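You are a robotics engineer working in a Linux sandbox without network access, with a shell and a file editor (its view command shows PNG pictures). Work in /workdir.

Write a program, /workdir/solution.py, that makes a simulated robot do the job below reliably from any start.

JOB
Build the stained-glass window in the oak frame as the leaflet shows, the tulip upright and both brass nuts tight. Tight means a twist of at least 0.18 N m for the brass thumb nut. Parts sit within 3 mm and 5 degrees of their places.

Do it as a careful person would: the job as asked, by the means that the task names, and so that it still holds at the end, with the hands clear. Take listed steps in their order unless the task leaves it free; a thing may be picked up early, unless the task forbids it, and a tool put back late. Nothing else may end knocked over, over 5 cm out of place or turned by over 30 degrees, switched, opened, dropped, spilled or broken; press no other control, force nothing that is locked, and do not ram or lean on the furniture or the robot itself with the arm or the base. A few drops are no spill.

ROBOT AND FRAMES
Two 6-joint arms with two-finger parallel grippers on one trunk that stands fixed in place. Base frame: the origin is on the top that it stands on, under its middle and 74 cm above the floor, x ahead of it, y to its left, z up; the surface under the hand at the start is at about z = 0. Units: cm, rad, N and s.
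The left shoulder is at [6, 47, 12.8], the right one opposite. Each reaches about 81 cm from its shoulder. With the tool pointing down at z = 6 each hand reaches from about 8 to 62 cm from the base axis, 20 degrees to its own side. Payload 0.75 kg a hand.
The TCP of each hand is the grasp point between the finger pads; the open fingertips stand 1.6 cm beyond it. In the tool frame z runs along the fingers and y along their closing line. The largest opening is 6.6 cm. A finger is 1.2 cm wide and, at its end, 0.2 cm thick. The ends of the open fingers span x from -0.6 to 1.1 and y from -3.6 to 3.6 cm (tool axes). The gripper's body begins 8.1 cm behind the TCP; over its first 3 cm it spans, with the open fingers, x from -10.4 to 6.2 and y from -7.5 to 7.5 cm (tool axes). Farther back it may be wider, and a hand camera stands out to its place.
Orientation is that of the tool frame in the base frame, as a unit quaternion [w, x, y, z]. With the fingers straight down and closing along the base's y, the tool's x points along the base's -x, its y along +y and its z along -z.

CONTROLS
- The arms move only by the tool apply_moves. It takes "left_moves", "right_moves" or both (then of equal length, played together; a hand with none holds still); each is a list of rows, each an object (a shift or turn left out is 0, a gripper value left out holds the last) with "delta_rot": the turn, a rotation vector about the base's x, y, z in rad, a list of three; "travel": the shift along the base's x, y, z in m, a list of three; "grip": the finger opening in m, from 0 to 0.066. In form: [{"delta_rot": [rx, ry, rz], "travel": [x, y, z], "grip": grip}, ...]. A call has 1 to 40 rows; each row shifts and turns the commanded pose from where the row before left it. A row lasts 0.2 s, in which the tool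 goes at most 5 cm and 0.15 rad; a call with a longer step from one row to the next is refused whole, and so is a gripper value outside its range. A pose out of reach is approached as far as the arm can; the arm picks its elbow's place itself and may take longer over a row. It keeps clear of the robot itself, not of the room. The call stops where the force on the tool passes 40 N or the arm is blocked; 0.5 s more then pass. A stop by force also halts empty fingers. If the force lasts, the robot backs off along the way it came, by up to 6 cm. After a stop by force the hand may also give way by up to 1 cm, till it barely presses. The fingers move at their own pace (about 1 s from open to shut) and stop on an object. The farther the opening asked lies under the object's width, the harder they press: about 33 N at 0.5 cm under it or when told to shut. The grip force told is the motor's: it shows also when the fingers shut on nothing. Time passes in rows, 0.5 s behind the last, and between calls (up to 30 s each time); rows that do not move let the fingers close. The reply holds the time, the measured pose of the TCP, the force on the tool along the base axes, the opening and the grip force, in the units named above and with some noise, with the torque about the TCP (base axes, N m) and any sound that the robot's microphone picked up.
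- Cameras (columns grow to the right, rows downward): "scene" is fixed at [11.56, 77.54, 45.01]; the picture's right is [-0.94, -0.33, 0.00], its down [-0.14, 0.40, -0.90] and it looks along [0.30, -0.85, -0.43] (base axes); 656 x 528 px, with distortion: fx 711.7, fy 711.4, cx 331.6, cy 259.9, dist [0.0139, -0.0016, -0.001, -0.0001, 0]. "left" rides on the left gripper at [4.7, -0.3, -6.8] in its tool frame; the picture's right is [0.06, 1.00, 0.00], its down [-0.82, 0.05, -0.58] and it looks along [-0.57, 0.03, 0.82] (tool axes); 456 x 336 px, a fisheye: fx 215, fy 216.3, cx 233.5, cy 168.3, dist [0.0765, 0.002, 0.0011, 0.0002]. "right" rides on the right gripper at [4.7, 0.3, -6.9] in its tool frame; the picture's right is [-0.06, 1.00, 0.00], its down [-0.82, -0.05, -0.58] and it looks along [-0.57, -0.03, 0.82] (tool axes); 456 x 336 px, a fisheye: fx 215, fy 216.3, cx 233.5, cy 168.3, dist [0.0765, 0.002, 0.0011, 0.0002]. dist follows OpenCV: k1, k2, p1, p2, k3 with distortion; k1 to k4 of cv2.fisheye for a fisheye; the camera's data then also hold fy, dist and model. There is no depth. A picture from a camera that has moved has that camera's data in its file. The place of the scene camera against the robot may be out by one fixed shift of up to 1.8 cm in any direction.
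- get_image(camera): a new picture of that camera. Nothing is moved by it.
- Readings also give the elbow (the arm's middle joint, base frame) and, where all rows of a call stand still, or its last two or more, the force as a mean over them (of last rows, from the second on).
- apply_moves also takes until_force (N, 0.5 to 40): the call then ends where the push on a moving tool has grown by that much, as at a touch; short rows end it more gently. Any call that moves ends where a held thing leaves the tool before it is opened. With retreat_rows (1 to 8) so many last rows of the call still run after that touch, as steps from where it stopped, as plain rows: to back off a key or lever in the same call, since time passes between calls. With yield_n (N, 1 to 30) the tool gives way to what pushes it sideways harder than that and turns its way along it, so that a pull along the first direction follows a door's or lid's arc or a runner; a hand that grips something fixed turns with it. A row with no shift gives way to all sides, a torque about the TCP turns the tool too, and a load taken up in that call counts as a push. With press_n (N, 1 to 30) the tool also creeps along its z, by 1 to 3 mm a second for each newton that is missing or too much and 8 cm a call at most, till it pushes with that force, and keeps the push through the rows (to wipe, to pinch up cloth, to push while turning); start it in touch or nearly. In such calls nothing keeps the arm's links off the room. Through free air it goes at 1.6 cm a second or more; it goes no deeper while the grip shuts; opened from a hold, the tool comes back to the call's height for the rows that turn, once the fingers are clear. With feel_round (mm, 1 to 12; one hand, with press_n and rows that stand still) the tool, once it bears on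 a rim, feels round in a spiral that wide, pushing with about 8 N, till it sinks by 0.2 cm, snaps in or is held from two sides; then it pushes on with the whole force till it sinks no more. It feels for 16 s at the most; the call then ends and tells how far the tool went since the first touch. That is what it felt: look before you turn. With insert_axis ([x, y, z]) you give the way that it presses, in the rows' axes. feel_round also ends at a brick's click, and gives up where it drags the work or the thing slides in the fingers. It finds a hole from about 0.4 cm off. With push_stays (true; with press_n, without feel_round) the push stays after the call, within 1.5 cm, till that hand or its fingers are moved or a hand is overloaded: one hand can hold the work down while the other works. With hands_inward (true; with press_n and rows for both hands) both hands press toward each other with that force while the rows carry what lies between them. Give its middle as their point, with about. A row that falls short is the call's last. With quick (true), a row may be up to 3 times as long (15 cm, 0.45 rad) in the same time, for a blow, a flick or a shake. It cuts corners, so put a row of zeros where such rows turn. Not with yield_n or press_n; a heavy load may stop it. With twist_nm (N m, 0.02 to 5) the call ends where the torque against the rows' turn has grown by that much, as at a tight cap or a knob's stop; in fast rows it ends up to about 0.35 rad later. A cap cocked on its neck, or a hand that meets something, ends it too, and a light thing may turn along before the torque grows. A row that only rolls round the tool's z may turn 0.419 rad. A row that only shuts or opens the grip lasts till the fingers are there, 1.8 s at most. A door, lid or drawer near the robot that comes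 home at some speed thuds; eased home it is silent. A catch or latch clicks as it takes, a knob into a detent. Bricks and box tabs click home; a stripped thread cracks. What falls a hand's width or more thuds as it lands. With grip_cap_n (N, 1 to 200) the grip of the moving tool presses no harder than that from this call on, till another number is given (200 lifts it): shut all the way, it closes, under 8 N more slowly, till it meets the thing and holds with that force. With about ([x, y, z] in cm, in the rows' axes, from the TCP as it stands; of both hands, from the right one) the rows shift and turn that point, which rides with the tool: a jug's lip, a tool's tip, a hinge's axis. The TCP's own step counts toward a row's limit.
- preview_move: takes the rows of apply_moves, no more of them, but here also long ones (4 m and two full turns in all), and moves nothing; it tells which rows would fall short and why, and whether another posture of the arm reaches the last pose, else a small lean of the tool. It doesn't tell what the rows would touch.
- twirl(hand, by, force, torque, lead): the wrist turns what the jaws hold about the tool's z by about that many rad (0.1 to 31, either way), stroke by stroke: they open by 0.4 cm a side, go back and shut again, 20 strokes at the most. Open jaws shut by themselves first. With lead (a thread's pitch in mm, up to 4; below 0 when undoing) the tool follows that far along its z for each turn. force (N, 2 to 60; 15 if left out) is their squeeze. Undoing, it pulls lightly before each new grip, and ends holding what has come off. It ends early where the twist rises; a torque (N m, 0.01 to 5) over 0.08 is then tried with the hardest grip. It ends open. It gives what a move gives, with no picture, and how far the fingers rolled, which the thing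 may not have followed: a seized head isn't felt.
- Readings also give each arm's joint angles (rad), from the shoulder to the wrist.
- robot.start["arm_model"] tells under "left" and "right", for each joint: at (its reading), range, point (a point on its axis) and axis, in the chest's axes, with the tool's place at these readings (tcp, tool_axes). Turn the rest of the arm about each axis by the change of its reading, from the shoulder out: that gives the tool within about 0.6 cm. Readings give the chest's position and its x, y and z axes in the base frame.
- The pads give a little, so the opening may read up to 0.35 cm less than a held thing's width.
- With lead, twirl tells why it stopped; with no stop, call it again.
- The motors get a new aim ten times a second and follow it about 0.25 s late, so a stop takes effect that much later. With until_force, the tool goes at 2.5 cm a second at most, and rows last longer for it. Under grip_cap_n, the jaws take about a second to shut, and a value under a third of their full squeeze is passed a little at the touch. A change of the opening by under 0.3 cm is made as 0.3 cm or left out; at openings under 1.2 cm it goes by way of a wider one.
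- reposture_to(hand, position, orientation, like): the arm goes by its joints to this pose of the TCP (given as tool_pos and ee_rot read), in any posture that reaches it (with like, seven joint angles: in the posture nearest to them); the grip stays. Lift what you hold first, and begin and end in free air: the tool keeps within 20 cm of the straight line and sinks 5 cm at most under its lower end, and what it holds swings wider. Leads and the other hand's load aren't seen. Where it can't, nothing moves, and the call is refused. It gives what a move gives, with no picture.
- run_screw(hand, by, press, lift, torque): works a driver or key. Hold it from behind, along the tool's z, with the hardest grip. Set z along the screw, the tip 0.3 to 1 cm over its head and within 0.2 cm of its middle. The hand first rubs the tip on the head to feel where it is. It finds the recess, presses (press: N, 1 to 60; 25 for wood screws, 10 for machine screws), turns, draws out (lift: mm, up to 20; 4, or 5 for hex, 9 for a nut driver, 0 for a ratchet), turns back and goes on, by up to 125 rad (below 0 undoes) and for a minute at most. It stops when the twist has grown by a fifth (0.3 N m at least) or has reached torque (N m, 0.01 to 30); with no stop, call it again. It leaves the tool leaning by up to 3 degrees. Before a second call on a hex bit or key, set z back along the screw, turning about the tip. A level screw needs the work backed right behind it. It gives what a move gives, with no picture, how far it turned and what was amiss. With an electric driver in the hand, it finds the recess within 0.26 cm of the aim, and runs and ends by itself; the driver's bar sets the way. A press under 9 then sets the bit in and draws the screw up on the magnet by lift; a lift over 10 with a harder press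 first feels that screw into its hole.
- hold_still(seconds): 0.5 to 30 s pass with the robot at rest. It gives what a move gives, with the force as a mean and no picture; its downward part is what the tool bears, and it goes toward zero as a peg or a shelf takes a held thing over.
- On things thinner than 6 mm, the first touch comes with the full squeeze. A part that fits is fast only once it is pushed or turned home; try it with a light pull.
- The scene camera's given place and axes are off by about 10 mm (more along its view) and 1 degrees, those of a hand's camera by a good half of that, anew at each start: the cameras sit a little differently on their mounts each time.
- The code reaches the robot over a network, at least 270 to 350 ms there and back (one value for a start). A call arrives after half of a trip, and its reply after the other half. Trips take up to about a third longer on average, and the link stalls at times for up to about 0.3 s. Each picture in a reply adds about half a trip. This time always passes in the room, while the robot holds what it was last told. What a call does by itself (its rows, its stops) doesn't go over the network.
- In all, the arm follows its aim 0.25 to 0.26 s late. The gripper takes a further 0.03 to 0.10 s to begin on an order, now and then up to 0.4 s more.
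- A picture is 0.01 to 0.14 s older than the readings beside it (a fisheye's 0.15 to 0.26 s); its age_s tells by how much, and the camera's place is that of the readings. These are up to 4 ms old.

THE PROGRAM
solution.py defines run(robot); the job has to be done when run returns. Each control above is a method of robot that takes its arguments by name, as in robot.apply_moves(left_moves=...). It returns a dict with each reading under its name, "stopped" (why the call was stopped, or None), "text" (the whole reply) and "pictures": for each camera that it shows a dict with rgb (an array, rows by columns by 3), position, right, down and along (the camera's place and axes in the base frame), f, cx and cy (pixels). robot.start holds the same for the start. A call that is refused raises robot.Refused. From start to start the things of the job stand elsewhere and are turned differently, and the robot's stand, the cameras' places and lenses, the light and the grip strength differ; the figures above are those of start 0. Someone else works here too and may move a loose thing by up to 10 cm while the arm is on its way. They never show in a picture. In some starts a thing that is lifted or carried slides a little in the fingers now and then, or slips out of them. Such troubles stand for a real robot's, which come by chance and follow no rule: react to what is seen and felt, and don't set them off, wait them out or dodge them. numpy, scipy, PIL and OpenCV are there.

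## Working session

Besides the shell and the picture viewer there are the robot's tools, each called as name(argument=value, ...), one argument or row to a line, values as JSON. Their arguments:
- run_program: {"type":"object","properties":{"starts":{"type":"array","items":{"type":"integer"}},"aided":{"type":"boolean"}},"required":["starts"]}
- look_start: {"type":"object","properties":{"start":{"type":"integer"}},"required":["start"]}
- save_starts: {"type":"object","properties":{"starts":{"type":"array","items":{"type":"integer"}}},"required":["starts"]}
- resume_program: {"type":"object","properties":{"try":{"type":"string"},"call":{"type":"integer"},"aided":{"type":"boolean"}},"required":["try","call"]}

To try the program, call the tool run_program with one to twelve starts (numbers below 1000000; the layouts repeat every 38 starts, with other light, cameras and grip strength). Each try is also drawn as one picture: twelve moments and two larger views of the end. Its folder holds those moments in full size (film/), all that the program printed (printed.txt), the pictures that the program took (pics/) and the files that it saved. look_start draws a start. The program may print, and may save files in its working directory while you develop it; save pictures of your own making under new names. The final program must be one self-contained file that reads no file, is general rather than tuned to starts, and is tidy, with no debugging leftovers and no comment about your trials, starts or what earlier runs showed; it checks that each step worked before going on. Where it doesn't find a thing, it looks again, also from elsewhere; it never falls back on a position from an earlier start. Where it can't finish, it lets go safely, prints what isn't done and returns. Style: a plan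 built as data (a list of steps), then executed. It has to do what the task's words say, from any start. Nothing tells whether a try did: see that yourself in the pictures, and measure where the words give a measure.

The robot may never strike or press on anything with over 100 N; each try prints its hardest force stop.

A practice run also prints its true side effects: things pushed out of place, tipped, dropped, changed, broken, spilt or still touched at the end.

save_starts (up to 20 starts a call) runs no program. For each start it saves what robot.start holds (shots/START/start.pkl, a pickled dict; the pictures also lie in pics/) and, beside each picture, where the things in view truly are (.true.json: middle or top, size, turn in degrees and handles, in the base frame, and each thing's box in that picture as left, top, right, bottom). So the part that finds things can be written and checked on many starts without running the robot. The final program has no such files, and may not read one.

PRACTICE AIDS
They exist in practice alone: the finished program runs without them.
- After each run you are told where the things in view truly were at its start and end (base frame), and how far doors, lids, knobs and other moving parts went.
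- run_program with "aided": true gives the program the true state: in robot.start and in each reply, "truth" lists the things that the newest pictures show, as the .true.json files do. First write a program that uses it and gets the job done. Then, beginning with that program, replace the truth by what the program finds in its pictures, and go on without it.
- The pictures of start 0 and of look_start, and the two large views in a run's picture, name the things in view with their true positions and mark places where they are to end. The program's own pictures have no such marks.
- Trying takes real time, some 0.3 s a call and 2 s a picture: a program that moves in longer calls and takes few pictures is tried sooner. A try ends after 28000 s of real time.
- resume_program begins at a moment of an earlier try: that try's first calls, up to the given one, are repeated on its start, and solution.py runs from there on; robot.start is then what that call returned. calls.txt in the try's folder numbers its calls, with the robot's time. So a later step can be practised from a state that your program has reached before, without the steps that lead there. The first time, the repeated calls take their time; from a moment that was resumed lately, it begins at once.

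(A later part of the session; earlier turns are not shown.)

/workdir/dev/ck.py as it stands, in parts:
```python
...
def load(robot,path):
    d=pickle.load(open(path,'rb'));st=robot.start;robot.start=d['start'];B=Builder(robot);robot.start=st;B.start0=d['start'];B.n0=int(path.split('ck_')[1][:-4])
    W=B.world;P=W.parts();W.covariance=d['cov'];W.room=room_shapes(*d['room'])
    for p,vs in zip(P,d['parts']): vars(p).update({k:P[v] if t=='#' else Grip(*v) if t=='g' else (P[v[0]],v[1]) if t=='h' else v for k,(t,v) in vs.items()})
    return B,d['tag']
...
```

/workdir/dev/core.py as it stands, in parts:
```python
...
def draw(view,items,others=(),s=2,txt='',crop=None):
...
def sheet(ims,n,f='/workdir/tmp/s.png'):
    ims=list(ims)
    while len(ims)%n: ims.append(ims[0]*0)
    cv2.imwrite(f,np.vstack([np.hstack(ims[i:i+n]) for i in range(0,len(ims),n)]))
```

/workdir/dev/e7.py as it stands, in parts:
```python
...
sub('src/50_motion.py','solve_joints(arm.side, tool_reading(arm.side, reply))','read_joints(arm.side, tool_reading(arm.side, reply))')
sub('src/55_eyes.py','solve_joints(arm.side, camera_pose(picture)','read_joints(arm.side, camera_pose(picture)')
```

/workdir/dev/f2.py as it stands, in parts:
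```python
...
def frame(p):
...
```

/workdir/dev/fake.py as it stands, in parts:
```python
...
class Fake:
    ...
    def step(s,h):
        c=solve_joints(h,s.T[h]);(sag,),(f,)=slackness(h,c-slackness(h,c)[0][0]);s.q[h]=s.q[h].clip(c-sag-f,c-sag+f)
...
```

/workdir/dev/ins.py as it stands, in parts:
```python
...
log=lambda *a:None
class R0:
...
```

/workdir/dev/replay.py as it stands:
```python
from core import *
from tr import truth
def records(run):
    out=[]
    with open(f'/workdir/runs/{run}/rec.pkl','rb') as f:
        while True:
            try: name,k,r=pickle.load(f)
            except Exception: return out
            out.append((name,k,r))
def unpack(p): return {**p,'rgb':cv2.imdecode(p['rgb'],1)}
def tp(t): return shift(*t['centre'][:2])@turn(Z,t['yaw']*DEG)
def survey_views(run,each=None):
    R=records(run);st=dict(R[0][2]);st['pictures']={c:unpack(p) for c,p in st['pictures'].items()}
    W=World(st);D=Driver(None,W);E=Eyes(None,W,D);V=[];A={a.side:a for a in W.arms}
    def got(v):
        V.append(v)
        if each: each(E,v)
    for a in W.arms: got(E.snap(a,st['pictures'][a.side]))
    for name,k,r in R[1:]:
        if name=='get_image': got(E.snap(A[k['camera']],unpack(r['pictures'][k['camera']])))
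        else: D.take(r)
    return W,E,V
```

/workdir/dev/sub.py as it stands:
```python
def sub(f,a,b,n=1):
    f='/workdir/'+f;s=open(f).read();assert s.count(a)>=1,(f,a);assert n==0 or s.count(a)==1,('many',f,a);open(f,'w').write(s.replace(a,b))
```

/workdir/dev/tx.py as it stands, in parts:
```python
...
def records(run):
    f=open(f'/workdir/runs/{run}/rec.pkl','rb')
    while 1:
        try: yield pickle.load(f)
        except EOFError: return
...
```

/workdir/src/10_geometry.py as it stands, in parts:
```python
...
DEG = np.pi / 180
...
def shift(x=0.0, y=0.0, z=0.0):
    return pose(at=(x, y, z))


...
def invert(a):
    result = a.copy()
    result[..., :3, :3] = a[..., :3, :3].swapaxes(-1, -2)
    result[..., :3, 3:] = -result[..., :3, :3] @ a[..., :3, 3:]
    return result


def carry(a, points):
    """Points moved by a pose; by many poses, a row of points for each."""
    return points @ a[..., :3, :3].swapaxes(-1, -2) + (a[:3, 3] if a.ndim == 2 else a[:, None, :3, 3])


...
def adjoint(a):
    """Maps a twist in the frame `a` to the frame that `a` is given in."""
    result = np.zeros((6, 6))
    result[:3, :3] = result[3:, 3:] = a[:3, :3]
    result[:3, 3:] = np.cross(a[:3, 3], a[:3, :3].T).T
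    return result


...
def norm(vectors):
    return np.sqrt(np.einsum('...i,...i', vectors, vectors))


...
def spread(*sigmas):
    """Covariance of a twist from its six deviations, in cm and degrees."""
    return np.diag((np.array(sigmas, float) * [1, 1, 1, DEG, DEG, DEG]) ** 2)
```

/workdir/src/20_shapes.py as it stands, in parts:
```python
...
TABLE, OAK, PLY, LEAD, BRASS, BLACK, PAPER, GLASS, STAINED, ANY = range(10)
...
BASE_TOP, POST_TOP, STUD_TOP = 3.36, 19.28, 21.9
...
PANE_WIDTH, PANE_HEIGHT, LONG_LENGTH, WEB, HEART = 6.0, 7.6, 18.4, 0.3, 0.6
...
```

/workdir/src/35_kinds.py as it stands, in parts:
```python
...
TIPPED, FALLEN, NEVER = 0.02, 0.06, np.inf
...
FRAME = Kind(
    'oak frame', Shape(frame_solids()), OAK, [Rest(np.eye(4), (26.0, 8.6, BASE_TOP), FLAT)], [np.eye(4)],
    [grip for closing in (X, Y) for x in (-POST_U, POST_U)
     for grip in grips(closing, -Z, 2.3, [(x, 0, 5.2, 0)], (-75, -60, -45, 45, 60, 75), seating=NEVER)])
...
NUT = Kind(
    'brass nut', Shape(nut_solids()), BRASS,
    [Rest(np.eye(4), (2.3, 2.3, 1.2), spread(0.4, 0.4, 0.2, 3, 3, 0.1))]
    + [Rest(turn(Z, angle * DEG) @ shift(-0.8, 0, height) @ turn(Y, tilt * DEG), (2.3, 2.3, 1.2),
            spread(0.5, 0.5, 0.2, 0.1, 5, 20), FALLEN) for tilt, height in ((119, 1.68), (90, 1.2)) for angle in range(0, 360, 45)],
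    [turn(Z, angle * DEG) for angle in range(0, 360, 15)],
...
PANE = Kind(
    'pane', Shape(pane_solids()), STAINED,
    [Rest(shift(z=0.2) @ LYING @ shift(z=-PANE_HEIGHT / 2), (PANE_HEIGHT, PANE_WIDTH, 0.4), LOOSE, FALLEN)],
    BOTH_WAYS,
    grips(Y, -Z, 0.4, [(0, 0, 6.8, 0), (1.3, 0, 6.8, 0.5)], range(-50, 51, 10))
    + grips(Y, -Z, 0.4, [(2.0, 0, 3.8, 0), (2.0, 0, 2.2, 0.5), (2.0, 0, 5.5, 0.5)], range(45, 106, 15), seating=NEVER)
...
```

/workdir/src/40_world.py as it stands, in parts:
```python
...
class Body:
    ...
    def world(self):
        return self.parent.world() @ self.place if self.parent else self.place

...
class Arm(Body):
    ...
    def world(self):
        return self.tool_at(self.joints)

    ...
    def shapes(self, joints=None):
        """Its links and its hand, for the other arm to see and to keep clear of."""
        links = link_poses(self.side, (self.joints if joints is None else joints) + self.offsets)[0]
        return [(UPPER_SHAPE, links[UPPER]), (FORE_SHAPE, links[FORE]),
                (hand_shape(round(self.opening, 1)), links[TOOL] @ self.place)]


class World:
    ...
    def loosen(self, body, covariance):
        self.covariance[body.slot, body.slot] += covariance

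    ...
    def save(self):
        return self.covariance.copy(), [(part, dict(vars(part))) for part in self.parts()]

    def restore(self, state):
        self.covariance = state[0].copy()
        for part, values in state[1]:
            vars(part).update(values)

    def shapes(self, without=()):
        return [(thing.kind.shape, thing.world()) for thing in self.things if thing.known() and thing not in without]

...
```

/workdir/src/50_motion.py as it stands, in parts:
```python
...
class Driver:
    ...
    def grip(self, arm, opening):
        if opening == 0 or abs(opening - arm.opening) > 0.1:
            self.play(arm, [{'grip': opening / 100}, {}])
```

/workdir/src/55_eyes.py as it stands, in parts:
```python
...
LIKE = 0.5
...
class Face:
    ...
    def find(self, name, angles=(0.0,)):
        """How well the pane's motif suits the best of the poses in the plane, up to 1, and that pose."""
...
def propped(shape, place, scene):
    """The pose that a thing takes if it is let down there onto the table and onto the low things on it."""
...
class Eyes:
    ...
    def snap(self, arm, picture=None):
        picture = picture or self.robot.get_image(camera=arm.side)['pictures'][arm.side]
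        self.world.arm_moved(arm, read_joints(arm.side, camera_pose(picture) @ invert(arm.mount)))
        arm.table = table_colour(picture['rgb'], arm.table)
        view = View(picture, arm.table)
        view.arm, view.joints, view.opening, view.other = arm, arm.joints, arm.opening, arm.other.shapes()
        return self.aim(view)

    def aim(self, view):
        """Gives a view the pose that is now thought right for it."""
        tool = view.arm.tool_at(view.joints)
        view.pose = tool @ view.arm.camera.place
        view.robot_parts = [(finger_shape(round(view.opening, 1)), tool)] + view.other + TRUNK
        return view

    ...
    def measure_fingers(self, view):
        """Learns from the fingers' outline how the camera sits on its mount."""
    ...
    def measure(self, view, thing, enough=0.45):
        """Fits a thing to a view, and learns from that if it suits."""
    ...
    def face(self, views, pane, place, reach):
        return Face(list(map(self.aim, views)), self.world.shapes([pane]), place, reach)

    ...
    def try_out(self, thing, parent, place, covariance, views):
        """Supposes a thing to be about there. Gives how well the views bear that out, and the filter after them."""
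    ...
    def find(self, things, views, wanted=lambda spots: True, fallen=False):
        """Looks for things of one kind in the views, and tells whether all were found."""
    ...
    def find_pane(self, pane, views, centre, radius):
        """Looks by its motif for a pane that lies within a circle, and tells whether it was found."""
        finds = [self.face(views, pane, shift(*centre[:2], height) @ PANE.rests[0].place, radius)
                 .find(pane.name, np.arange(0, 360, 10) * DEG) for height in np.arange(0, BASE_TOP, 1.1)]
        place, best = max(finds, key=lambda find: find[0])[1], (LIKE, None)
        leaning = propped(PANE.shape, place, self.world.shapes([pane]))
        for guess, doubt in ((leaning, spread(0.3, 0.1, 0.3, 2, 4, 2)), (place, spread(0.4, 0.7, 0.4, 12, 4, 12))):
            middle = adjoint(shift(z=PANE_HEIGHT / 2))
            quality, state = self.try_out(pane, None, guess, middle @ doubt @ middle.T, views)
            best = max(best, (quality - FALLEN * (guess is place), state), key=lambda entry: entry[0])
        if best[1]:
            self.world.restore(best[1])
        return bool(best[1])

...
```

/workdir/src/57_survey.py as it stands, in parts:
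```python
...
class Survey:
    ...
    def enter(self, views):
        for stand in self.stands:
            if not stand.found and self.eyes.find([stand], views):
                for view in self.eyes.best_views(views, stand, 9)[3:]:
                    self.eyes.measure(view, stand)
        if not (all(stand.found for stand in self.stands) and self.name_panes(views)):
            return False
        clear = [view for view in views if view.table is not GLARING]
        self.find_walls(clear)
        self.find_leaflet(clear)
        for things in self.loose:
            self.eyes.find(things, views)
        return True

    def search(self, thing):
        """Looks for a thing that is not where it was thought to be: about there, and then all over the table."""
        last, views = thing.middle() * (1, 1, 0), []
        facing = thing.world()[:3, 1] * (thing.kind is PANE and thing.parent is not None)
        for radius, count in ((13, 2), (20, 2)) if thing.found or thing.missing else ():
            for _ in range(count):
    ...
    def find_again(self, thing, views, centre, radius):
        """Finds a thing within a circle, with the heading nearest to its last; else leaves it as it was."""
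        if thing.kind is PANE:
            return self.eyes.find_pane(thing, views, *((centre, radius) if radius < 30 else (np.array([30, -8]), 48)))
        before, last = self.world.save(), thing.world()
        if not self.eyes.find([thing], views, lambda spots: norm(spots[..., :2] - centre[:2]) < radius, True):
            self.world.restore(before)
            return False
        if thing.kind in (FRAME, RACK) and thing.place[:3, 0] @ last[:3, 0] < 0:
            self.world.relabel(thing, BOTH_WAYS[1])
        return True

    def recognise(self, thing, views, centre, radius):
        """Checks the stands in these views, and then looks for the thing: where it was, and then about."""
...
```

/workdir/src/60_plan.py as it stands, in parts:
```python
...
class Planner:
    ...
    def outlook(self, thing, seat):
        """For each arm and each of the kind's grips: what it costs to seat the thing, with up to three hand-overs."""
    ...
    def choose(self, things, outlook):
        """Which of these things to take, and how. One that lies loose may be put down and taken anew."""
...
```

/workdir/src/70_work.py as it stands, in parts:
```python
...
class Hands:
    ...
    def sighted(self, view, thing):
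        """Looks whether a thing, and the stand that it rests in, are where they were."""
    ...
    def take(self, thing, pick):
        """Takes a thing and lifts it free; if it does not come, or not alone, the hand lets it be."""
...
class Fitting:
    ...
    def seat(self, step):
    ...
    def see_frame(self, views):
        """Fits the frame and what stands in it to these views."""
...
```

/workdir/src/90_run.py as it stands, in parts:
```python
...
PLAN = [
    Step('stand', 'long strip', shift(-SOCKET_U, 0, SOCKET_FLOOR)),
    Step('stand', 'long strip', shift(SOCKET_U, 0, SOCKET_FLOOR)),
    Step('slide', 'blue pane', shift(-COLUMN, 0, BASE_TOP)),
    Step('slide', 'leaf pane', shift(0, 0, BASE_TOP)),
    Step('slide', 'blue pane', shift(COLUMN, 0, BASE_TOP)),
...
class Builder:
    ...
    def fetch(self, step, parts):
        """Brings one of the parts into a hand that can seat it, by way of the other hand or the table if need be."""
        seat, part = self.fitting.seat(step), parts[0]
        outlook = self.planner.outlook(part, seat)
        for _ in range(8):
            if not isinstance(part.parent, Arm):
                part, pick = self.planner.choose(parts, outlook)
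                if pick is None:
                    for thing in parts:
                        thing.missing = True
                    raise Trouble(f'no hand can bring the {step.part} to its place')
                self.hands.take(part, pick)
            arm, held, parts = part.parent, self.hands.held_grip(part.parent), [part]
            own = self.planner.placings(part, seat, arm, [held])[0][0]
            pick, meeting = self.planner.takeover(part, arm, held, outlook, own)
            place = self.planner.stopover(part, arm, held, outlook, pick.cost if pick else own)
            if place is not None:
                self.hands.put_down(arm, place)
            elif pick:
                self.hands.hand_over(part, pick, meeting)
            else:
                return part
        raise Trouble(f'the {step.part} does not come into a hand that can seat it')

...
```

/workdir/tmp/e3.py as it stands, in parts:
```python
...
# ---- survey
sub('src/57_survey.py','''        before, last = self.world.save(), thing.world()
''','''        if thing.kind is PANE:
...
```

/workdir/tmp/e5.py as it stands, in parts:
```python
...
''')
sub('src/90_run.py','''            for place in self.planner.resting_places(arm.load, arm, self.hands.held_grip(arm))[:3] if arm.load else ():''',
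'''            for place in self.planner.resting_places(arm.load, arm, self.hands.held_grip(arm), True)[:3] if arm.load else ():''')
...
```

```bash
cd /workdir; cat > dev/e10.py <<'E'
from sub import sub
sub('src/55_eyes.py',"""        \"\"\"Looks by its motif for a pane that lies within a circle, and tells whether it was found.\"\"\"
        finds = [self.face(views, pane, shift(*centre[:2], height) @ PANE.rests[0].place, radius)
                 .find(pane.name, np.arange(0, 360, 10) * DEG) for height in np.arange(0, BASE_TOP, 1.1)]
        place, best = max(finds, key=lambda find: find[0])[1], (LIKE, None)
        leaning = propped(PANE.shape, place, self.world.shapes([pane]))
        for guess, doubt in ((leaning, spread(0.3, 0.1, 0.3, 2, 4, 2)), (place, spread(0.4, 0.7, 0.4, 12, 4, 12))):
            middle = adjoint(shift(z=PANE_HEIGHT / 2))
            quality, state = self.try_out(pane, None, guess, middle @ doubt @ middle.T, views)
            best = max(best, (quality - FALLEN * (guess is place), state), key=lambda entry: entry[0])
""","""        \"\"\"Looks by its motif for a pane that lies within a circle or has rolled on its edges; tells whether it was found.\"\"\"
        angles, middle = np.arange(0, 360, 10) * DEG, adjoint(shift(z=PANE_HEIGHT / 2))
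        finds = [self.face(views, pane, shift(*centre[:2], height) @ PANE.rests[0].place, radius).find(pane.name, angles)
                 for height in np.arange(0, BASE_TOP, 1.1)]
        lying, best = max(finds, key=lambda find: find[0])[1], (LIKE, None)
        rolled = self.face(views, pane, pane.world(), 15.0).find(pane.name, angles)[1]
        settled, unsettled = spread(0.3, 0.1, 0.3, 2, 4, 2), spread(0.4, 0.7, 0.4, 12, 4, 12)
        for guess, doubt in ((propped(PANE.shape, lying, self.world.shapes([pane])), settled), (lying, unsettled), (rolled, unsettled)):
            quality, state = self.try_out(pane, None, guess, middle @ doubt @ middle.T, views)
            best = max(best, (quality - FALLEN * (doubt is unsettled), state), key=lambda entry: entry[0])
""")
sub('src/57_survey.py',"""        for things in self.loose:
            self.eyes.find(things, views)
        return True
""","""        for things in self.loose:
            self.eyes.find(things, views, functools.partial(self.off_seam, things[0]))
        return True

    def off_seam(self, thing, spots):
        \"\"\"Which of these spots lie off the dark seam round the frame's base, if that could pass for the thing.\"\"\"
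        outside = (np.abs(carry(invert(self.frame.world()), spots)) - FRAME.shape.half)[..., :2].max(-1)
        return (np.abs(outside - 0.45) > 0.9) | (thing.kind.material != LEAD)
""")
sub('src/57_survey.py',"""        before, last = self.world.save(), thing.world()
        if not self.eyes.find([thing], views, lambda spots: norm(spots[..., :2] - centre[:2]) < radius, True):
            self.world.restore(before)
            return False
""","""        before, last = self.world.save(), thing.world()

        def near(spots):
            return (norm(spots[..., :2] - centre[:2]) < radius) & self.off_seam(thing, spots)

        if not (self.eyes.find([thing], views, near, True) or radius == np.inf and self.eyes.find([thing], views, fallen=True)):
            self.world.restore(before)
            return False
""")
sub('src/90_run.py',"""                    for thing in parts:
                        thing.missing = True
""","""                    for thing in parts:
                        thing.missing = True
                        self.world.blanks += [thing.middle()] * (thing.parent is None)
""")
E
PYTHONPATH=dev python3 dev/e10.py; d=runs/026_start674; grep -vE "^   try|  see |^    at|  aim|held-err|  hold|  pic" $d/log.txt | cut -c1-180 | grep -n -B8 -A14 "SEARCH.*pane" | sed -n '1,50p'
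```

```text
79-    TRUTH 431 leaf pane [26.4 -4.4  7.2] -83.0 0
80- located 432 [-0.   -0.   -0.02  0.09 -0.18  0.13]
81-STEP 4 blue pane
82-CK 432 4 t=1067 cpu=71
83-  reach 433 blue pane [14.43 23.9   4.6 ] left w 0.4 open 2.4 cost 9.25 askew [0. 0. 0.] misses 0
84-  shut 442 0.29 lean 10 [-0.05  0.    0.    0.    0.1   0.  ]
85-TROUBLE 444 the blue pane has slipped out of the fingers
86-CK 444 (4, 'trouble') t=1102 cpu=73
87: SEARCH 444 blue pane [14.47 23.84  4.6 ]
88-    TRUTH 447 blue pane [ 9.6 32.3  3. ] 32.0 90
89-TROUBLE 500 the blue pane is nowhere to be seen
90-CK 500 (4, 'trouble') t=1288 cpu=187
91: SEARCH 500 blue pane [14.32 23.92  4.6 ]
92-TROUBLE 556 the blue pane is nowhere to be seen
93-CK 556 (4, 'trouble') t=1506 cpu=297
94: SEARCH 556 blue pane [14.36 23.94  4.6 ]
95-TROUBLE 612 the blue pane is nowhere to be seen
96-CK 612 (4, 'trouble') t=1728 cpu=417
97: SEARCH 612 blue pane [14.37 23.89  4.6 ]
98-TROUBLE 669 the blue pane is nowhere to be seen
99-CK 669 (4, 'trouble') t=1944 cpu=544
100: SEARCH 669 blue pane [14.38 23.88  4.6 ]
101-TROUBLE 726 the blue pane is nowhere to be seen
102-CK 726 (4, 'trouble') t=2177 cpu=655
103: SEARCH 726 blue pane [14.35 23.95  4.6 ]
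104-TROUBLE 783 the blue pane is nowhere to be seen
105-CK 783 (4, 'trouble') t=2402 cpu=771
106: SEARCH 783 blue pane [14.39 23.9   4.6 ]
107-TROUBLE 841 the blue pane is nowhere to be seen
108-CK 841 (4, 'trouble') t=2630 cpu=866
109: SEARCH 841 blue pane [14.37 23.88  4.6 ]
110-TROUBLE 897 the blue pane is nowhere to be seen
111-CK 897 (4, 'trouble') t=2847 cpu=989
112: SEARCH 897 blue pane [14.34 23.96  4.6 ]
113-TROUBLE 953 the blue pane is nowhere to be seen
114-CK 953 (4, 'trouble') t=3058 cpu=1104
115: SEARCH 953 blue pane [14.4  23.88  4.59]
116-TROUBLE 1009 the blue pane is nowhere to be seen
117-CK 1009 (4, 'trouble') t=3271 cpu=1211
118: SEARCH 1009 blue pane [14.38 23.92  4.59]
119-TROUBLE 1066 the blue pane is nowhere to be seen
120-CK 1066 (4, 'trouble') t=3498 cpu=1334
121: SEARCH 1066 blue pane [14.39 23.95  4.6 ]
122-TROUBLE 1122 the blue pane is nowhere to be seen
123-CK 1122 (4, 'trouble') t=3718 cpu=1448
124: SEARCH 1122 blue pane [14.39 23.87  4.6 ]
125-TIMEOUT
126-END 4 ['TIMEOUT', '0@37:the long strip has slipped out of the fingers', '0@176:the long strip has slid in the fingers', '1@326:the long strip does not come into a hand that can sea
```

```bash
cd /workdir/dev; cat > t.py <<'E'
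from ins import *
run='026_start674';d='/workdir/runs/'+run;R=records(run)
for ck,end in ((444,500),(500,556),(556,612)):
    B,_=load(R0(None),f'{d}/ck_{ck}.pkl');W,E,D,S=B.world,B.eyes,B.driver,B.survey;A={a.side:a for a in W.arms}
    t=[t for t in W.things if t.missing][0];V=[];last=t.middle()*(1,1,0)
    for i in range(ck+1,end):
        n,k,r=R[i]
        if n=='get_image':
            V.append(E.snap(A[k['camera']],unpack(r['pictures'][k['camera']])))
            if len(V) in (2,4):
                t0=time.time();to=E.try_out
                def tr(th,p,pl,*a):
                    q=to(th,p,pl,*a)
                    if th is t: print('    try',carry((p.world() if p else np.eye(4))@pl,PANE.shape.middle),'%.2f'%q[0])
                    return q
                E.try_out=tr
                ok=S.recognise(t,V,last,13 if len(V)==2 else 20);E.try_out=to;print(ck,i,ok,t.middle(),t.world()[2,:3],time.time()-t0)
                if ok:
                    out=B.planner.outlook(t,B.fitting.seat(PLAN[4]));p=B.planner.choose([t],out)[1];print(p and (p.cost,p.arm.side,p.grip.width))
                    sheet([draw(E.aim(v),W.shapes(),s=2) for v in V],2);break
        else: D.take(r)
E
python3 t.py
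```

```text
    try [14.41 23.88  4.6 ] 0.03
    try [ 7.47 32.04  0.2 ] 0.18
    try [ 7.47 32.04  0.2 ] 0.18
    try [ 9.16 33.1   1.8 ] 0.61
444 449 True [ 9.23 32.58  2.72] [-1.   -0.01 -0.02] 4.50040864944458
(np.float64(17.510778814995533), 'left', 0.4)
    try [14.43 23.87  4.6 ] 0.03
    try [ 6.92 32.32  0.2 ] 0.22
    try [ 6.92 32.32  0.2 ] 0.25
    try [ 9.6 32.4  3.2] 0.76
500 505 True [ 9.31 32.38  3.02] [-1.    0.01 -0.01] 4.450782775878906
(np.float64(14.997135853297596), 'left', 0.4)
    try [14.39 23.88  4.6 ] 0.03
    try [ 6.76 32.34  0.2 ] 0.26
    try [ 6.76 32.34  0.2 ] 0.28
    try [ 9.55 32.4   3.2 ] 0.77
556 561 True [ 9.24 32.38  2.98] [-1.  0.  0.] 4.47679877281189
(np.float64(15.121868169515828), 'left', 0.4)
```

```bash
cd /workdir; grep -n "def overlap" -A12 src/20_shapes.py; d=runs/026_start671; grep -vE "^   try|  see |^    at|  aim|held-err|  hold" $d/log.txt | cut -c1-200 | sed -n '/STEP 12/,$p' | head -70
```

```text
82:    def overlap(self, place, others):
83-        """The share of its edges that lie inside other shapes."""
84-        points = carry(place, self.rim)
85-        return sum(np.mean(shape.distance(carry(invert(at), points)) < -0.12) for shape, at in others)
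86-
87-    def cast(self, origin, rays, depth):
88-        """For the rays that meet it nearer than `depth`: their indices, depths and planes."""
89-        ends = (self.bounds - origin)[:, None] / np.where(np.abs(rays) < 1e-9, 1e-9, rays)
90-        near, far = ends.min(0).max(1), ends.max(0).min(1)
91-        which = np.flatnonzero((near < far) & (far > 0) & (near < depth))
92-        if not len(which):
93-            return which, which, which
94-        slope = self.planes[:, :3] @ rays[which].T.astype(np.float32)
STEP 12 brass nut
CK 772 12 t=2054 cpu=133
  pic 772 r  oa0.63 oa0.64 lo0.00 lo0.00 to0.77 to0.78
  reach 773 brass nut [  6.49 -20.61   1.59] right w 2.56 open 4.6 cost 2.92 askew [0. 0. 0.] misses 0
  pic 778 r  br0.83
  pic 780 r  br0.75
  shut 782 2.3 lean 30 [ 0.05 -0.03 -0.01  0.08  0.13 -0.  ]
CK 784 (12, 'held') t=2090 cpu=134
  pic 784 r  br0.76
 over 786 release 0.0 lean 29 frame-err [0.04 0.08]
  pic 788 r  br0.69 br0.70 br0.71
  pic 789 l  oa0.82 lo0.86 lo0.84 to0.81 br0.96
  pic 791 r  br0.66 br0.67 br0.70
  pic 792 l  oa0.81 lo0.89 lo0.87 to0.80 br0.87
  stud 1.24
  pic 806 r  br0.73
  pic 807 l  oa0.79 lo0.88 lo0.87 to0.83 br0.77
  pic 810 l 
 located 811 [ 0.01 -0.07  0.68 -1.28  0.11  0.07]
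CK 811 (12, 'screw') t=2152 cpu=138
  pic 811 r  oa0.66 oa0.65 lo0.00 lo0.00 to0.92 br0.83
  reach 812 brass nut [38.49 -8.67 22.87] right w 2.56 open 4.2 cost 0.0 askew [0. 0. 0.] misses 0
  pic 816 r  oa0.13 oa0.41 br0.23
TROUBLE 817 the brass nut is not seen where it was
CK 817 (12, 'trouble') t=2174 cpu=139
CK 817 (12, 'screw') t=2174 cpu=139
  reach 817 brass nut [38.49 -8.67 22.87] right w 2.56 open 4.2 cost 0.0 askew [0. 0. 0.] misses 0
  pic 820 r  oa0.59 oa0.55 br0.72
  pic 822 r  oa0.60 oa0.59 br0.75
  stroke 828 right lean 10 h 0.6 turned 149.74 False asked 150.0 [2.34, 33.0, 2.34, ''] [(21.3, -52.0)]
  stroke 832 right lean 10 h 0.56 turned 149.74 False asked 150.0 [2.46, 33.3, 2.46, ''] [(21.3, -52.0)]
  pic 833 r  oa0.90 lo0.89 lo0.83 to0.76
  stroke 837 right lean 10 h 0.52 turned 149.36 False asked 150.0 [2.46, 33.3, 2.46, ''] [(21.2, 11.0)]
  stroke 841 right lean 10 h 0.48 turned 149.56 False asked 150.0 [2.34, 32.6, 2.34, ''] [(21.2, 11.0)]
  stroke 845 right lean 10 h 0.43 turned 149.38 False asked 150.0 [2.5, 32.7, 2.46, ''] [(21.2, 11.0)]
  pic 846 r  oa0.90 lo0.86 lo0.83 to0.77
  stroke 850 right lean 10 h 0.39 turned 149.71 False asked 150.0 [2.5, 32.9, 2.5, ''] [(21.1, -80.0)]
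  stroke 854 right lean 10 h 0.35 turned 149.63 False asked 150.0 [2.3, 33.0, 2.3, ''] [(21.1, -80.0)]
  stroke 858 right lean 10 h 0.31 turned 149.74 False asked 150.0 [2.46, 33.2, 2.46, ''] [(21.1, -80.0)]
  pic 859 r  oa0.91 lo0.85 lo0.83 to0.79
  stroke 863 right lean 10 h 0.27 turned 149.48 False asked 150.0 [2.5, 32.9, 2.5, ''] [(21.0, -169.0)]
  stroke 867 right lean 10 h 0.23 turned 149.51 False asked 150.0 [2.34, 33.6, 2.34, ''] [(21.0, -169.0)]
  stroke 871 right lean 10 h 0.18 turned 149.83 False asked 150.0 [2.5, 33.1, 2.34, ''] [(21.0, -169.0)]
  pic 872 r  oa0.91 lo0.89 lo0.84 to0.79
  stroke 876 right lean 10 h 0.14 turned 149.38 False asked 150.0 [2.5, 32.7, 2.46, ''] [(20.9, 112.0)]
  stroke 880 right lean 10 h 0.1 turned 149.51 False asked 150.0 [2.5, 33.3, 2.46, ''] [(20.9, 112.0)]
  stroke 884 right lean 10 h 0.06 turned 149.49 False asked 150.0 [2.34, 32.6, 2.34, ''] [(20.9, 112.0)]
  pic 885 r  oa0.90 lo0.88 lo0.84 to0.75
  STOP 888 stopped in row 24 (right hand): the torque grew by the amount asked; the commanded pose is now the measured one stopped in row 24 (right hand): the torque grew by the amount asked; the comm
  stroke 889 right lean 10 h 0.02 turned 144.6 True asked 150.0 [2.46, 32.9, 2.3, 'ue grew by the amount asked; t'] [(20.7, 23.0)]
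  STOP 892 stopped in row 5 (right hand): the torque grew by the amount asked; the commanded pose is now the measured one stopped in row 5 (right hand): the torque grew by the amount asked; the comman
  stroke 893 right lean 10 h 0 turned 11.5 True asked 150.0 [2.43, 32.9, 2.3, 'e grew by the amount asked; th'] [(20.7, 23.0)]
  STOP 896 stopped in row 5 (right hand): the torque grew by the amount asked; the commanded pose is now the measured one stopped in row 5 (right hand): the torque grew by the amount asked; the comman
  stroke 897 right lean 10 h 0 turned 12.23 True asked 150.0 [2.46, 32.9, 2.3, 'e grew by the amount asked; th'] [(20.7, 23.0)]
  pic 898 r  oa0.60 oa0.60 lo0.64 lo0.82 to0.80
  pic 900 l 
 located 901 [ 0.    0.02  0.03 -0.01  0.42  0.15]
STEP 13 brass nut
CK 901 13 t=2457 cpu=144
  reach 901 brass nut [48.88  8.25  1.52] right w 2.56 open 4.6 cost 4.42 askew [0. 0. 0.] misses 0
  pic 901 r  oa0.60 oa0.59 lo0.63 lo0.67 to0.85 br0.75 br0.75
  pic 906 r  br0.70 br0.68
  pic 908 r  br0.49 br0.62
  shut 910 2.3 lean 51 [ 0.02  0.07 -0.08  0.33 -0.09 -0.  ]
CK 912 (13, 'held') t=2486 cpu=146
  pic 912 r  br0.53 br0.63 br0.62
 over 914 release 0.0 lean 51 frame-err [0.08 0.13]
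  pic 916 r  br0.54 br0.58 br0.58
  pic 917 l  oa0.78 lo0.78 lo0.98 to0.62 br0.96
  pic 919 r  br0.54 br0.54 br0.56
```

```bash
cd /workdir; d=runs/026_start671; grep -vE "^   try|  see |^    at|  aim|held-err|  hold|STOP" $d/log.txt | cut -c1-150 | sed -n '/pic 919 r/,$p' | head -62; grep -n "^def fit" -A62 src/30_vision.py
```

```text
  pic 919 r  br0.54 br0.54 br0.56
  pic 920 l  oa0.82 lo0.78 lo0.96 to0.60 br0.96
  stud 1.41
  pic 926 r  br0.53 br0.53 br0.53
  pic 927 l  oa0.79 lo0.78 lo0.98 to0.66 br0.87
  pic 930 l 
 located 931 [ 0.   -0.02  0.69 -1.02 -0.57 -0.03]
CK 931 (13, 'screw') t=2529 cpu=150
  pic 931 r  oa0.00 lo0.00 lo0.00 to0.87 br0.77
  reach 932 brass nut [58.64 -2.96 22.87] right w 2.56 open 4.2 cost 0.0 askew [0. 0. 0.] misses 0
  pic 936 r  oa0.84 br0.57
  pic 938 r  oa0.81 br0.61
  stroke 944 right lean 51 h 0.6 turned 49.9 False asked 50.0 [2.5, 33.0, 2.5, ''] [(21.3, 23.0), (20.7, -108.0)]
  stroke 948 right lean 50 h 0.59 turned 50.14 False asked 50.0 [2.46, 33.5, 2.46, ''] [(21.3, 23.0), (20.7, -108.0)]
  pic 949 r  oa0.00 lo0.00 lo0.00 to0.78
  stroke 953 right lean 50 h 0.57 turned 50.21 False asked 50.0 [2.43, 33.0, 2.34, ''] [(21.3, -80.0), (20.7, -108.0)]
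  stroke 957 right lean 50 h 0.56 turned 50.18 False asked 50.0 [2.3, 32.9, 2.3, ''] [(21.3, -80.0), (20.7, -108.0)]
  stroke 961 right lean 50 h 0.54 turned 50.2 False asked 50.0 [2.34, 33.8, 2.3, ''] [(21.3, -80.0), (20.7, -108.0)]
  pic 962 r  oa0.00 lo0.00 lo0.00 to0.77
  stroke 966 right lean 50 h 0.53 turned 49.97 False asked 50.0 [2.34, 32.7, 2.3, ''] [(21.2, 126.0), (20.7, -108.0)]
  stroke 970 right lean 50 h 0.52 turned 50.35 False asked 50.0 [2.4, 33.0, 2.3, ''] [(21.2, 126.0), (20.7, -108.0)]
  stroke 974 right lean 50 h 0.5 turned 50.29 False asked 50.0 [2.37, 33.3, 2.3, ''] [(21.2, 126.0), (20.7, -108.0)]
    TRUTH 975 short lead strip [54.7 -4.5 11.3] 15.0 0
    TRUTH 975 blue pane [54.8 -4.5  7.2] -166.0 0
    TRUTH 975 leaf pane [48.6 -6.1  7.2] 15.0 0
  pic 975 r  oa0.00 lo0.00 lo0.00 to0.60
  stroke 979 right lean 50 h 0.49 turned 50.51 False asked 50.0 [2.34, 32.8, 2.3, ''] [(21.2, -10.0), (20.7, -109.0)]
  stroke 983 right lean 50 h 0.47 turned 50.43 False asked 50.0 [2.37, 33.0, 2.3, ''] [(21.2, -10.0), (20.7, -109.0)]
  stroke 987 right lean 50 h 0.46 turned 50.47 False asked 50.0 [2.34, 33.1, 2.34, ''] [(21.2, -10.0), (20.7, -109.0)]
    TRUTH 988 amber pane [54.8 -4.5 15.4] 15.0 0
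  pic 988 r  oa0.00 lo0.00 lo0.00 to0.58
  stroke 992 right lean 50 h 0.45 turned 50.26 False asked 50.0 [2.34, 32.8, 2.34, ''] [(21.2, -148.0), (20.7, -109.0)]
  stroke 996 right lean 50 h 0.43 turned 50.21 False asked 50.0 [2.34, 32.6, 2.34, ''] [(21.2, -148.0), (20.7, -109.0)]
  stroke 1000 right lean 50 h 0.42 turned 50.19 False asked 50.0 [2.37, 33.0, 2.34, ''] [(21.2, -148.0), (20.7, -109.0)]
  pic 1001 r  oa0.00 lo0.00 lo0.00 to0.59
  stroke 1005 right lean 50 h 0.4 turned 50.36 False asked 50.0 [2.34, 32.7, 2.3, ''] [(21.1, 78.0), (20.7, -109.0)]
  stroke 1009 right lean 50 h 0.39 turned 50.0 False asked 50.0 [2.37, 33.3, 2.3, ''] [(21.1, 78.0), (20.7, -109.0)]
  stroke 1013 right lean 50 h 0.38 turned 50.28 False asked 50.0 [2.37, 32.7, 2.34, ''] [(21.1, 78.0), (20.7, -109.0)]
    TRUTH 1014 oak frame [48.6 -6.1 11. ] -166.0 0
    TRUTH 1014 short lead strip [48.6 -6.1 11.3] -166.0 0
  pic 1014 r  oa0.00 lo0.00 lo0.00 to0.58
  stroke 1018 right lean 50 h 0.36 turned 50.29 False asked 50.0 [2.34, 32.8, 2.3, ''] [(21.1, -56.0), (20.7, -109.0)]
  stroke 1022 right lean 50 h 0.35 turned 50.55 False asked 50.0 [2.37, 32.9, 2.3, ''] [(21.1, -56.0), (20.7, -109.0)]
  stroke 1026 right lean 51 h 0.33 turned 50.31 False asked 50.0 [2.37, 32.9, 2.34, ''] [(21.1, -56.0), (20.7, -109.0)]
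    TRUTH 1027 long lead strip [51.7 -5.4 10. ] 15.0 0
  pic 1027 r  oa0.00 lo0.00 lo0.00 to0.66
  stroke 1031 right lean 50 h 0.32 turned 50.72 False asked 50.0 [2.37, 32.7, 2.34, ''] [(21.0, 169.0), (20.7, -109.0)]
  stroke 1035 right lean 50 h 0.31 turned 50.36 False asked 50.0 [2.37, 33.2, 2.34, ''] [(21.0, 169.0), (20.7, -109.0)]
  stroke 1039 right lean 50 h 0.29 turned 50.64 False asked 50.0 [2.37, 32.8, 2.3, ''] [(21.0, 169.0), (20.7, -109.0)]
    TRUTH 1040 tulip pane [48.5 -6.2 15.4] -166.0 0
    TRUTH 1040 top rail [48.7 -6.1 19.8] -166.0 0
  pic 1040 r  oa0.00 lo0.00 lo0.00 to0.59
  stroke 1044 right lean 50 h 0.28 turned 50.53 False asked 50.0 [2.34, 33.1, 2.3, ''] [(21.0, 33.0), (20.7, -109.0)]
  stroke 1048 right lean 50 h 0.26 turned 50.18 False asked 50.0 [2.37, 33.2, 2.3, ''] [(21.0, 33.0), (20.7, -109.0)]
  stroke 1052 right lean 50 h 0.25 turned 50.25 False asked 50.0 [2.37, 33.0, 2.3, ''] [(21.0, 33.0), (20.7, -109.0)]
  pic 1053 r  oa0.00 lo0.00 lo0.00 to0.43
  stroke 1057 right lean 50 h 0.24 turned 50.66 False asked 50.0 [2.37, 32.7, 2.34, ''] [(21.0, -101.0), (20.7, -109.0)]
  stroke 1061 right lean 50 h 0.22 turned 50.58 False asked 50.0 [2.37, 33.3, 2.3, ''] [(21.0, -101.0), (20.7, -109.0)]
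  stroke 1065 right lean 50 h 0.21 turned 50.2 False asked 50.0 [2.34, 32.7, 2.34, ''] [(21.0, -101.0), (20.7, -109.0)]
    TRUTH 1066 long lead strip [45.5 -7.1 10. ] 14.0 0
    TRUTH 1066 short lead strip [54.8 -4.8 11.3] 14.0 0
  pic 1066 r  oa0.00 lo0.00 lo0.00 to0.44
285:def fit(views, shape, expected, covariance, others, wanted=None):
286-    """Fits a shape to pictures, from its expected pose and the covariance of that (in its own frame)."""
287-    place, covariance = expected, covariance + LEAST_DOUBT
288-    outlines = outlines_of(views, shape, place, others, wanted)
289-    for share in (1.0, 0.2):
290-        if not outlines:
291-            break
292-        slopes = np.concatenate([outline.slopes(place) for outline in outlines])
293-        if np.einsum('nij,jk,nik->n', slopes, covariance * share, slopes).mean() < (1.0 if share == 1 else 8.0):
294-            break
295-        offset = twist_of(invert(place) @ expected)
296-        place = place @ twisted(search(outlines, place, covariance * share, offset * share))
297-        outlines = outlines_of(views, shape, place, others, wanted)
298-    if not outlines:
299-        return Fit(expected, np.zeros((6, 6)), np.zeros(6), 0.0, 0.0)
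300-    firmness = block_diag(np.linalg.inv(covariance), 1 / BLEED ** 2)
301-    weight = np.concatenate([outline.weight for outline in outlines])
302-    crowd = np.concatenate([np.bincount(outline.edge)[outline.edge] for outline in outlines])
303-    trust = weight / (0.2 ** 2 + 0.2 ** 2 * crowd)
304-    for reach, scale in ((3.0, 1.2), (2.5, 0.8), (2.0, 0.6), (2.0, 0.5)):
305-        offset, clear, slope = (np.concatenate(a) for a in zip(*[o.measure(place, reach) for o in outlines]))
306-        step, back = np.zeros(7), np.r_[twist_of(invert(place) @ expected), 0]
307-        for _ in range(3):
308-            strength = trust * clear / (1 + ((offset - slope @ step) / scale) ** 2)
309-            information = slope.T @ (strength[:, None] * slope)
310-            step = np.linalg.solve(information + firmness, slope.T @ (strength * offset) + firmness @ back)
311-        place = place @ twisted(step[:6])
312-    offset = offset - slope @ step
313-    information = information[:6, :6] - np.outer(information[6, :6], information[6, :6]) / (information + firmness)[6, 6]
314-    quality = agreement(offset, clear) @ weight / weight.sum()
315-    return Fit(place, information, slope.T[:6] @ (strength * offset), quality, weight.sum())
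```

```bash
cd /workdir/dev; cat > sc.py <<'E'
"""sc.py run ck end variant: replays the looks between strokes"""
from ins import *
def go(run,ck,variant,quiet=False):
    d='/workdir/runs/'+run;R=records(run)
    B,tag=load(R0(None),f'{d}/ck_{ck}.pkl');W,E,D,S,F,H=B.world,B.eyes,B.driver,B.survey,B.fitting,B.hands;A={a.side:a for a in W.arms};step=PLAN[tag[0]]
    nut=[t for t in W.things if t.kind is NUT and t.parent is B.frame and not t.built][0];looks=0;turns=0;hs={}
    for l in open(d+'/log.txt'):
        m=re.match(r"  stroke (\d+) .* h (\S+) ",l)
        if m and int(m[1])>ck: hs[int(m[1])]=float(m[2])
    out=[]
    for i in range(ck+1,len(R)):
        n,k,r=R[i]
        if n=='get_image':
            looks+=1
            if looks>2 and i-1 not in hs: break
            arm=A[k['camera']];v=E.snap(arm,unpack(r['pictures'][k['camera']]));q=''
            if looks<3: E.measure_fingers(v);H.sighted(v,nut)
            else:
                nut.place=shift(z=hs[i-1])@step.place
                if variant==0: F.see_frame([v])
                if variant==1: W.loosen(B.frame,spread(.15,.15,0,0,0,.7));F.see_frame([v]);q=E.measure(v,nut).quality
                if variant==2: W.loosen(B.frame,spread(.15,.15,0,0,0,.7));q=E.measure(v,nut).quality;F.see_frame([v])
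            T=[t for t in r.get('truth') or [] if 'nut' in t['name'] and norm(nut.middle()-t['centre'])<3]
            if T: out.append((i,nut.middle()[:2],np.array(T[0]['centre'][:2]),q))
            if T and not quiet: print(i,'est',nut.middle(),'true',T[0]['centre'],'err',nut.middle()-T[0]['centre'],'tool',arm.world()[:3,3],q and round(q,2))
        else: D.take(r)
    return out
if __name__=='__main__':
    for v in (0,1,2): print('variant',v);go(sys.argv[1],int(sys.argv[2]),v)
E
python3 sc.py 026_start671 931
```

```text
variant 0
936 est [58.66 -2.95 22.86] true [58.6, -3.2, 22.8] err [0.06 0.25 0.06] tool [56.99 -6.84 26.69] 
938 est [58.66 -2.95 22.86] true [58.6, -3.2, 22.8] err [0.06 0.25 0.06] tool [57.61 -5.19 25.23] 
949 est [58.66 -2.96 22.77] true [58.6, -3.2, 22.8] err [ 0.06  0.24 -0.03] tool [58.62 -2.96 23.16] 
962 est [58.66 -2.97 22.72] true [58.6, -3.2, 22.7] err [0.06 0.23 0.02] tool [58.57 -3.02 23.45] 
975 est [58.66 -3.01 22.68] true [58.7, -3.4, 22.7] err [-0.04  0.39 -0.02] tool [58.4  -2.77 22.93] 
988 est [58.66 -3.05 22.64] true [58.7, -3.5, 22.7] err [-0.04  0.45 -0.06] tool [58.83 -3.09 23.27] 
1001 est [58.68 -3.08 22.6 ] true [58.7, -3.5, 22.6] err [-0.02  0.42 -0.  ] tool [58.65 -3.18 23.12] 
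1014 est [58.69 -3.11 22.56] true [58.7, -3.5, 22.6] err [-0.01  0.39 -0.04] tool [58.64 -3.2  23.14] 
1027 est [58.69 -3.13 22.51] true [58.7, -3.5, 22.5] err [-0.01  0.37  0.01] tool [58.76 -3.2  23.19] 
1040 est [58.7  -3.16 22.47] true [58.7, -3.6, 22.5] err [-0.    0.44 -0.03] tool [58.78 -3.24 22.84] 
1053 est [58.7  -3.16 22.43] true [58.8, -3.8, 22.5] err [-0.1   0.64 -0.07] tool [58.97 -3.63 22.95] 
1066 est [58.7  -3.16 22.39] true [58.8, -3.8, 22.4] err [-0.1   0.64 -0.01] tool [58.9  -3.67 22.8 ] 
1079 est [58.7  -3.16 22.35] true [58.8, -3.9, 22.4] err [-0.1   0.74 -0.05] tool [59.04 -3.73 22.74] 
1092 est [58.7  -3.16 22.3 ] true [58.9, -4.0, 22.4] err [-0.2   0.84 -0.1 ] tool [59.17 -3.89 22.81] 
1105 est [58.7  -3.16 22.26] true [58.9, -4.1, 22.3] err [-0.2   0.94 -0.04] tool [59.22 -3.88 22.74] 
1118 est [58.7  -3.16 22.22] true [58.9, -4.2, 22.3] err [-0.2   1.04 -0.08] tool [59.24 -4.01 22.69] 
1131 est [58.7  -3.16 22.18] true [58.9, -4.3, 22.2] err [-0.2   1.14 -0.02] tool [59.29 -4.08 22.7 ] 
1144 est [58.7  -3.16 22.18] true [59.2, -5.8, 22.2] err [-0.5   2.64 -0.02] tool [60.49 -5.42 23.18] 
variant 1
936 est [58.65 -2.96 22.87] true [58.6, -3.2, 22.8] err [0.05 0.24 0.07] tool [57.04 -6.78 26.67] 
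938 est [58.66 -2.95 22.87] true [58.6, -3.2, 22.8] err [0.06 0.25 0.07] tool [57.63 -5.15 25.22] 
949 est [58.64 -3.01 22.79] true [58.6, -3.2, 22.8] err [ 0.04  0.19 -0.01] tool [58.6 -3.  23.1] 0.48
962 est [58.67 -3.03 22.73] true [58.6, -3.2, 22.7] err [0.07 0.17 0.03] tool [58.56 -3.07 23.41] 0.47
975 est [58.76 -3.25 22.69] true [58.7, -3.4, 22.7] err [ 0.06  0.15 -0.01] tool [58.47 -2.97 22.88] 0.5
988 est [58.84 -3.37 22.64] true [58.7, -3.5, 22.7] err [ 0.14  0.13 -0.06] tool [58.85 -3.36 23.2 ] 0.48
1001 est [58.82 -3.42 22.61] true [58.7, -3.5, 22.6] err [0.12 0.08 0.01] tool [58.83 -3.41 23.07] 0.46
1014 est [58.8  -3.45 22.57] true [58.7, -3.5, 22.6] err [ 0.1   0.05 -0.03] tool [58.8  -3.43 23.08] 0.5
1027 est [58.78 -3.47 22.52] true [58.7, -3.5, 22.5] err [0.08 0.03 0.02] tool [58.87 -3.43 23.1 ] 0.55
1040 est [58.85 -3.49 22.48] true [58.7, -3.6, 22.5] err [ 0.15  0.11 -0.02] tool [58.84 -3.5  22.75] 0.54
1053 est [58.89 -3.67 22.44] true [58.8, -3.8, 22.5] err [ 0.09  0.13 -0.06] tool [59.   -3.63 22.97] 0.52
1066 est [58.94 -3.69 22.39] true [58.8, -3.8, 22.4] err [ 0.14  0.11 -0.01] tool [58.91 -3.68 22.83] 0.48
1079 est [58.99 -3.77 22.35] true [58.8, -3.9, 22.4] err [ 0.19  0.13 -0.05] tool [59.06 -3.74 22.78] 0.49
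1092 est [59.02 -3.89 22.3 ] true [58.9, -4.0, 22.4] err [ 0.12  0.11 -0.1 ] tool [59.19 -3.88 22.91] 0.43
1105 est [59.06 -4.02 22.26] true [58.9, -4.1, 22.3] err [ 0.16  0.08 -0.04] tool [59.25 -3.89 22.76] 0.55
1118 est [59.07 -4.05 22.22] true [58.9, -4.2, 22.3] err [ 0.17  0.15 -0.08] tool [59.26 -4.03 22.81] 0.37
1131 est [59.09 -4.14 22.18] true [58.9, -4.3, 22.2] err [ 0.19  0.16 -0.02] tool [59.3  -4.09 22.84] 0.39
1144 est [59.09 -4.14 22.18] true [59.2, -5.8, 22.2] err [-0.11  1.66 -0.02] tool [60.51 -5.46 23.18] 0.19
variant 2
936 est [58.65 -2.96 22.87] true [58.6, -3.2, 22.8] err [0.05 0.24 0.07] tool [57.04 -6.77 26.66] 
938 est [58.66 -2.95 22.87] true [58.6, -3.2, 22.8] err [0.06 0.25 0.07] tool [57.63 -5.14 25.22] 
949 est [58.69 -3.   22.77] true [58.6, -3.2, 22.8] err [ 0.09  0.2  -0.03] tool [58.56 -3.02 23.1 ] 0.48
962 est [58.75 -3.03 22.72] true [58.6, -3.2, 22.7] err [0.15 0.17 0.02] tool [58.55 -3.08 23.39] 0.47
975 est [58.8  -3.24 22.69] true [58.7, -3.4, 22.7] err [ 0.1   0.16 -0.01] tool [58.48 -2.97 22.86] 0.5
988 est [58.93 -3.3  22.64] true [58.7, -3.5, 22.7] err [ 0.23  0.2  -0.06] tool [58.82 -3.36 23.26] 0.44
1001 est [58.91 -3.36 22.6 ] true [58.7, -3.5, 22.6] err [ 0.21  0.14 -0.  ] tool [58.82 -3.41 23.14] 0.45
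1014 est [58.88 -3.39 22.56] true [58.7, -3.5, 22.6] err [ 0.18  0.11 -0.04] tool [58.79 -3.43 23.15] 0.45
1027 est [58.87 -3.4  22.52] true [58.7, -3.5, 22.5] err [0.17 0.1  0.02] tool [58.85 -3.43 23.11] 0.46
1040 est [58.82 -3.49 22.47] true [58.7, -3.6, 22.5] err [ 0.12  0.11 -0.03] tool [58.89 -3.46 22.72] 0.55
1053 est [58.8  -3.69 22.43] true [58.8, -3.8, 22.5] err [ 0.    0.11 -0.07] tool [59.01 -3.59 22.93] 0.54
1066 est [58.87 -3.71 22.39] true [58.8, -3.8, 22.4] err [ 0.07  0.09 -0.01] tool [58.9  -3.69 22.8 ] 0.47
1079 est [58.9  -3.8  22.35] true [58.8, -3.9, 22.4] err [ 0.1   0.1  -0.05] tool [59.06 -3.73 22.74] 0.53
1092 est [58.93 -3.95 22.3 ] true [58.9, -4.0, 22.4] err [ 0.03  0.05 -0.1 ] tool [59.19 -3.87 22.77] 0.54
1105 est [58.98 -4.02 22.26] true [58.9, -4.1, 22.3] err [ 0.08  0.08 -0.04] tool [59.23 -3.86 22.73] 0.55
1118 est [58.93 -4.1  22.22] true [58.9, -4.2, 22.3] err [ 0.03  0.1  -0.08] tool [59.29 -4.02 22.69] 0.47
1131 est [58.97 -4.17 22.18] true [58.9, -4.3, 22.2] err [ 0.07  0.13 -0.02] tool [59.3  -4.07 22.75] 0.47
1144 est [58.97 -4.17 22.18] true [59.2, -5.8, 22.2] err [-0.23  1.63 -0.02] tool [60.51 -5.44 23.17] 0.18
```

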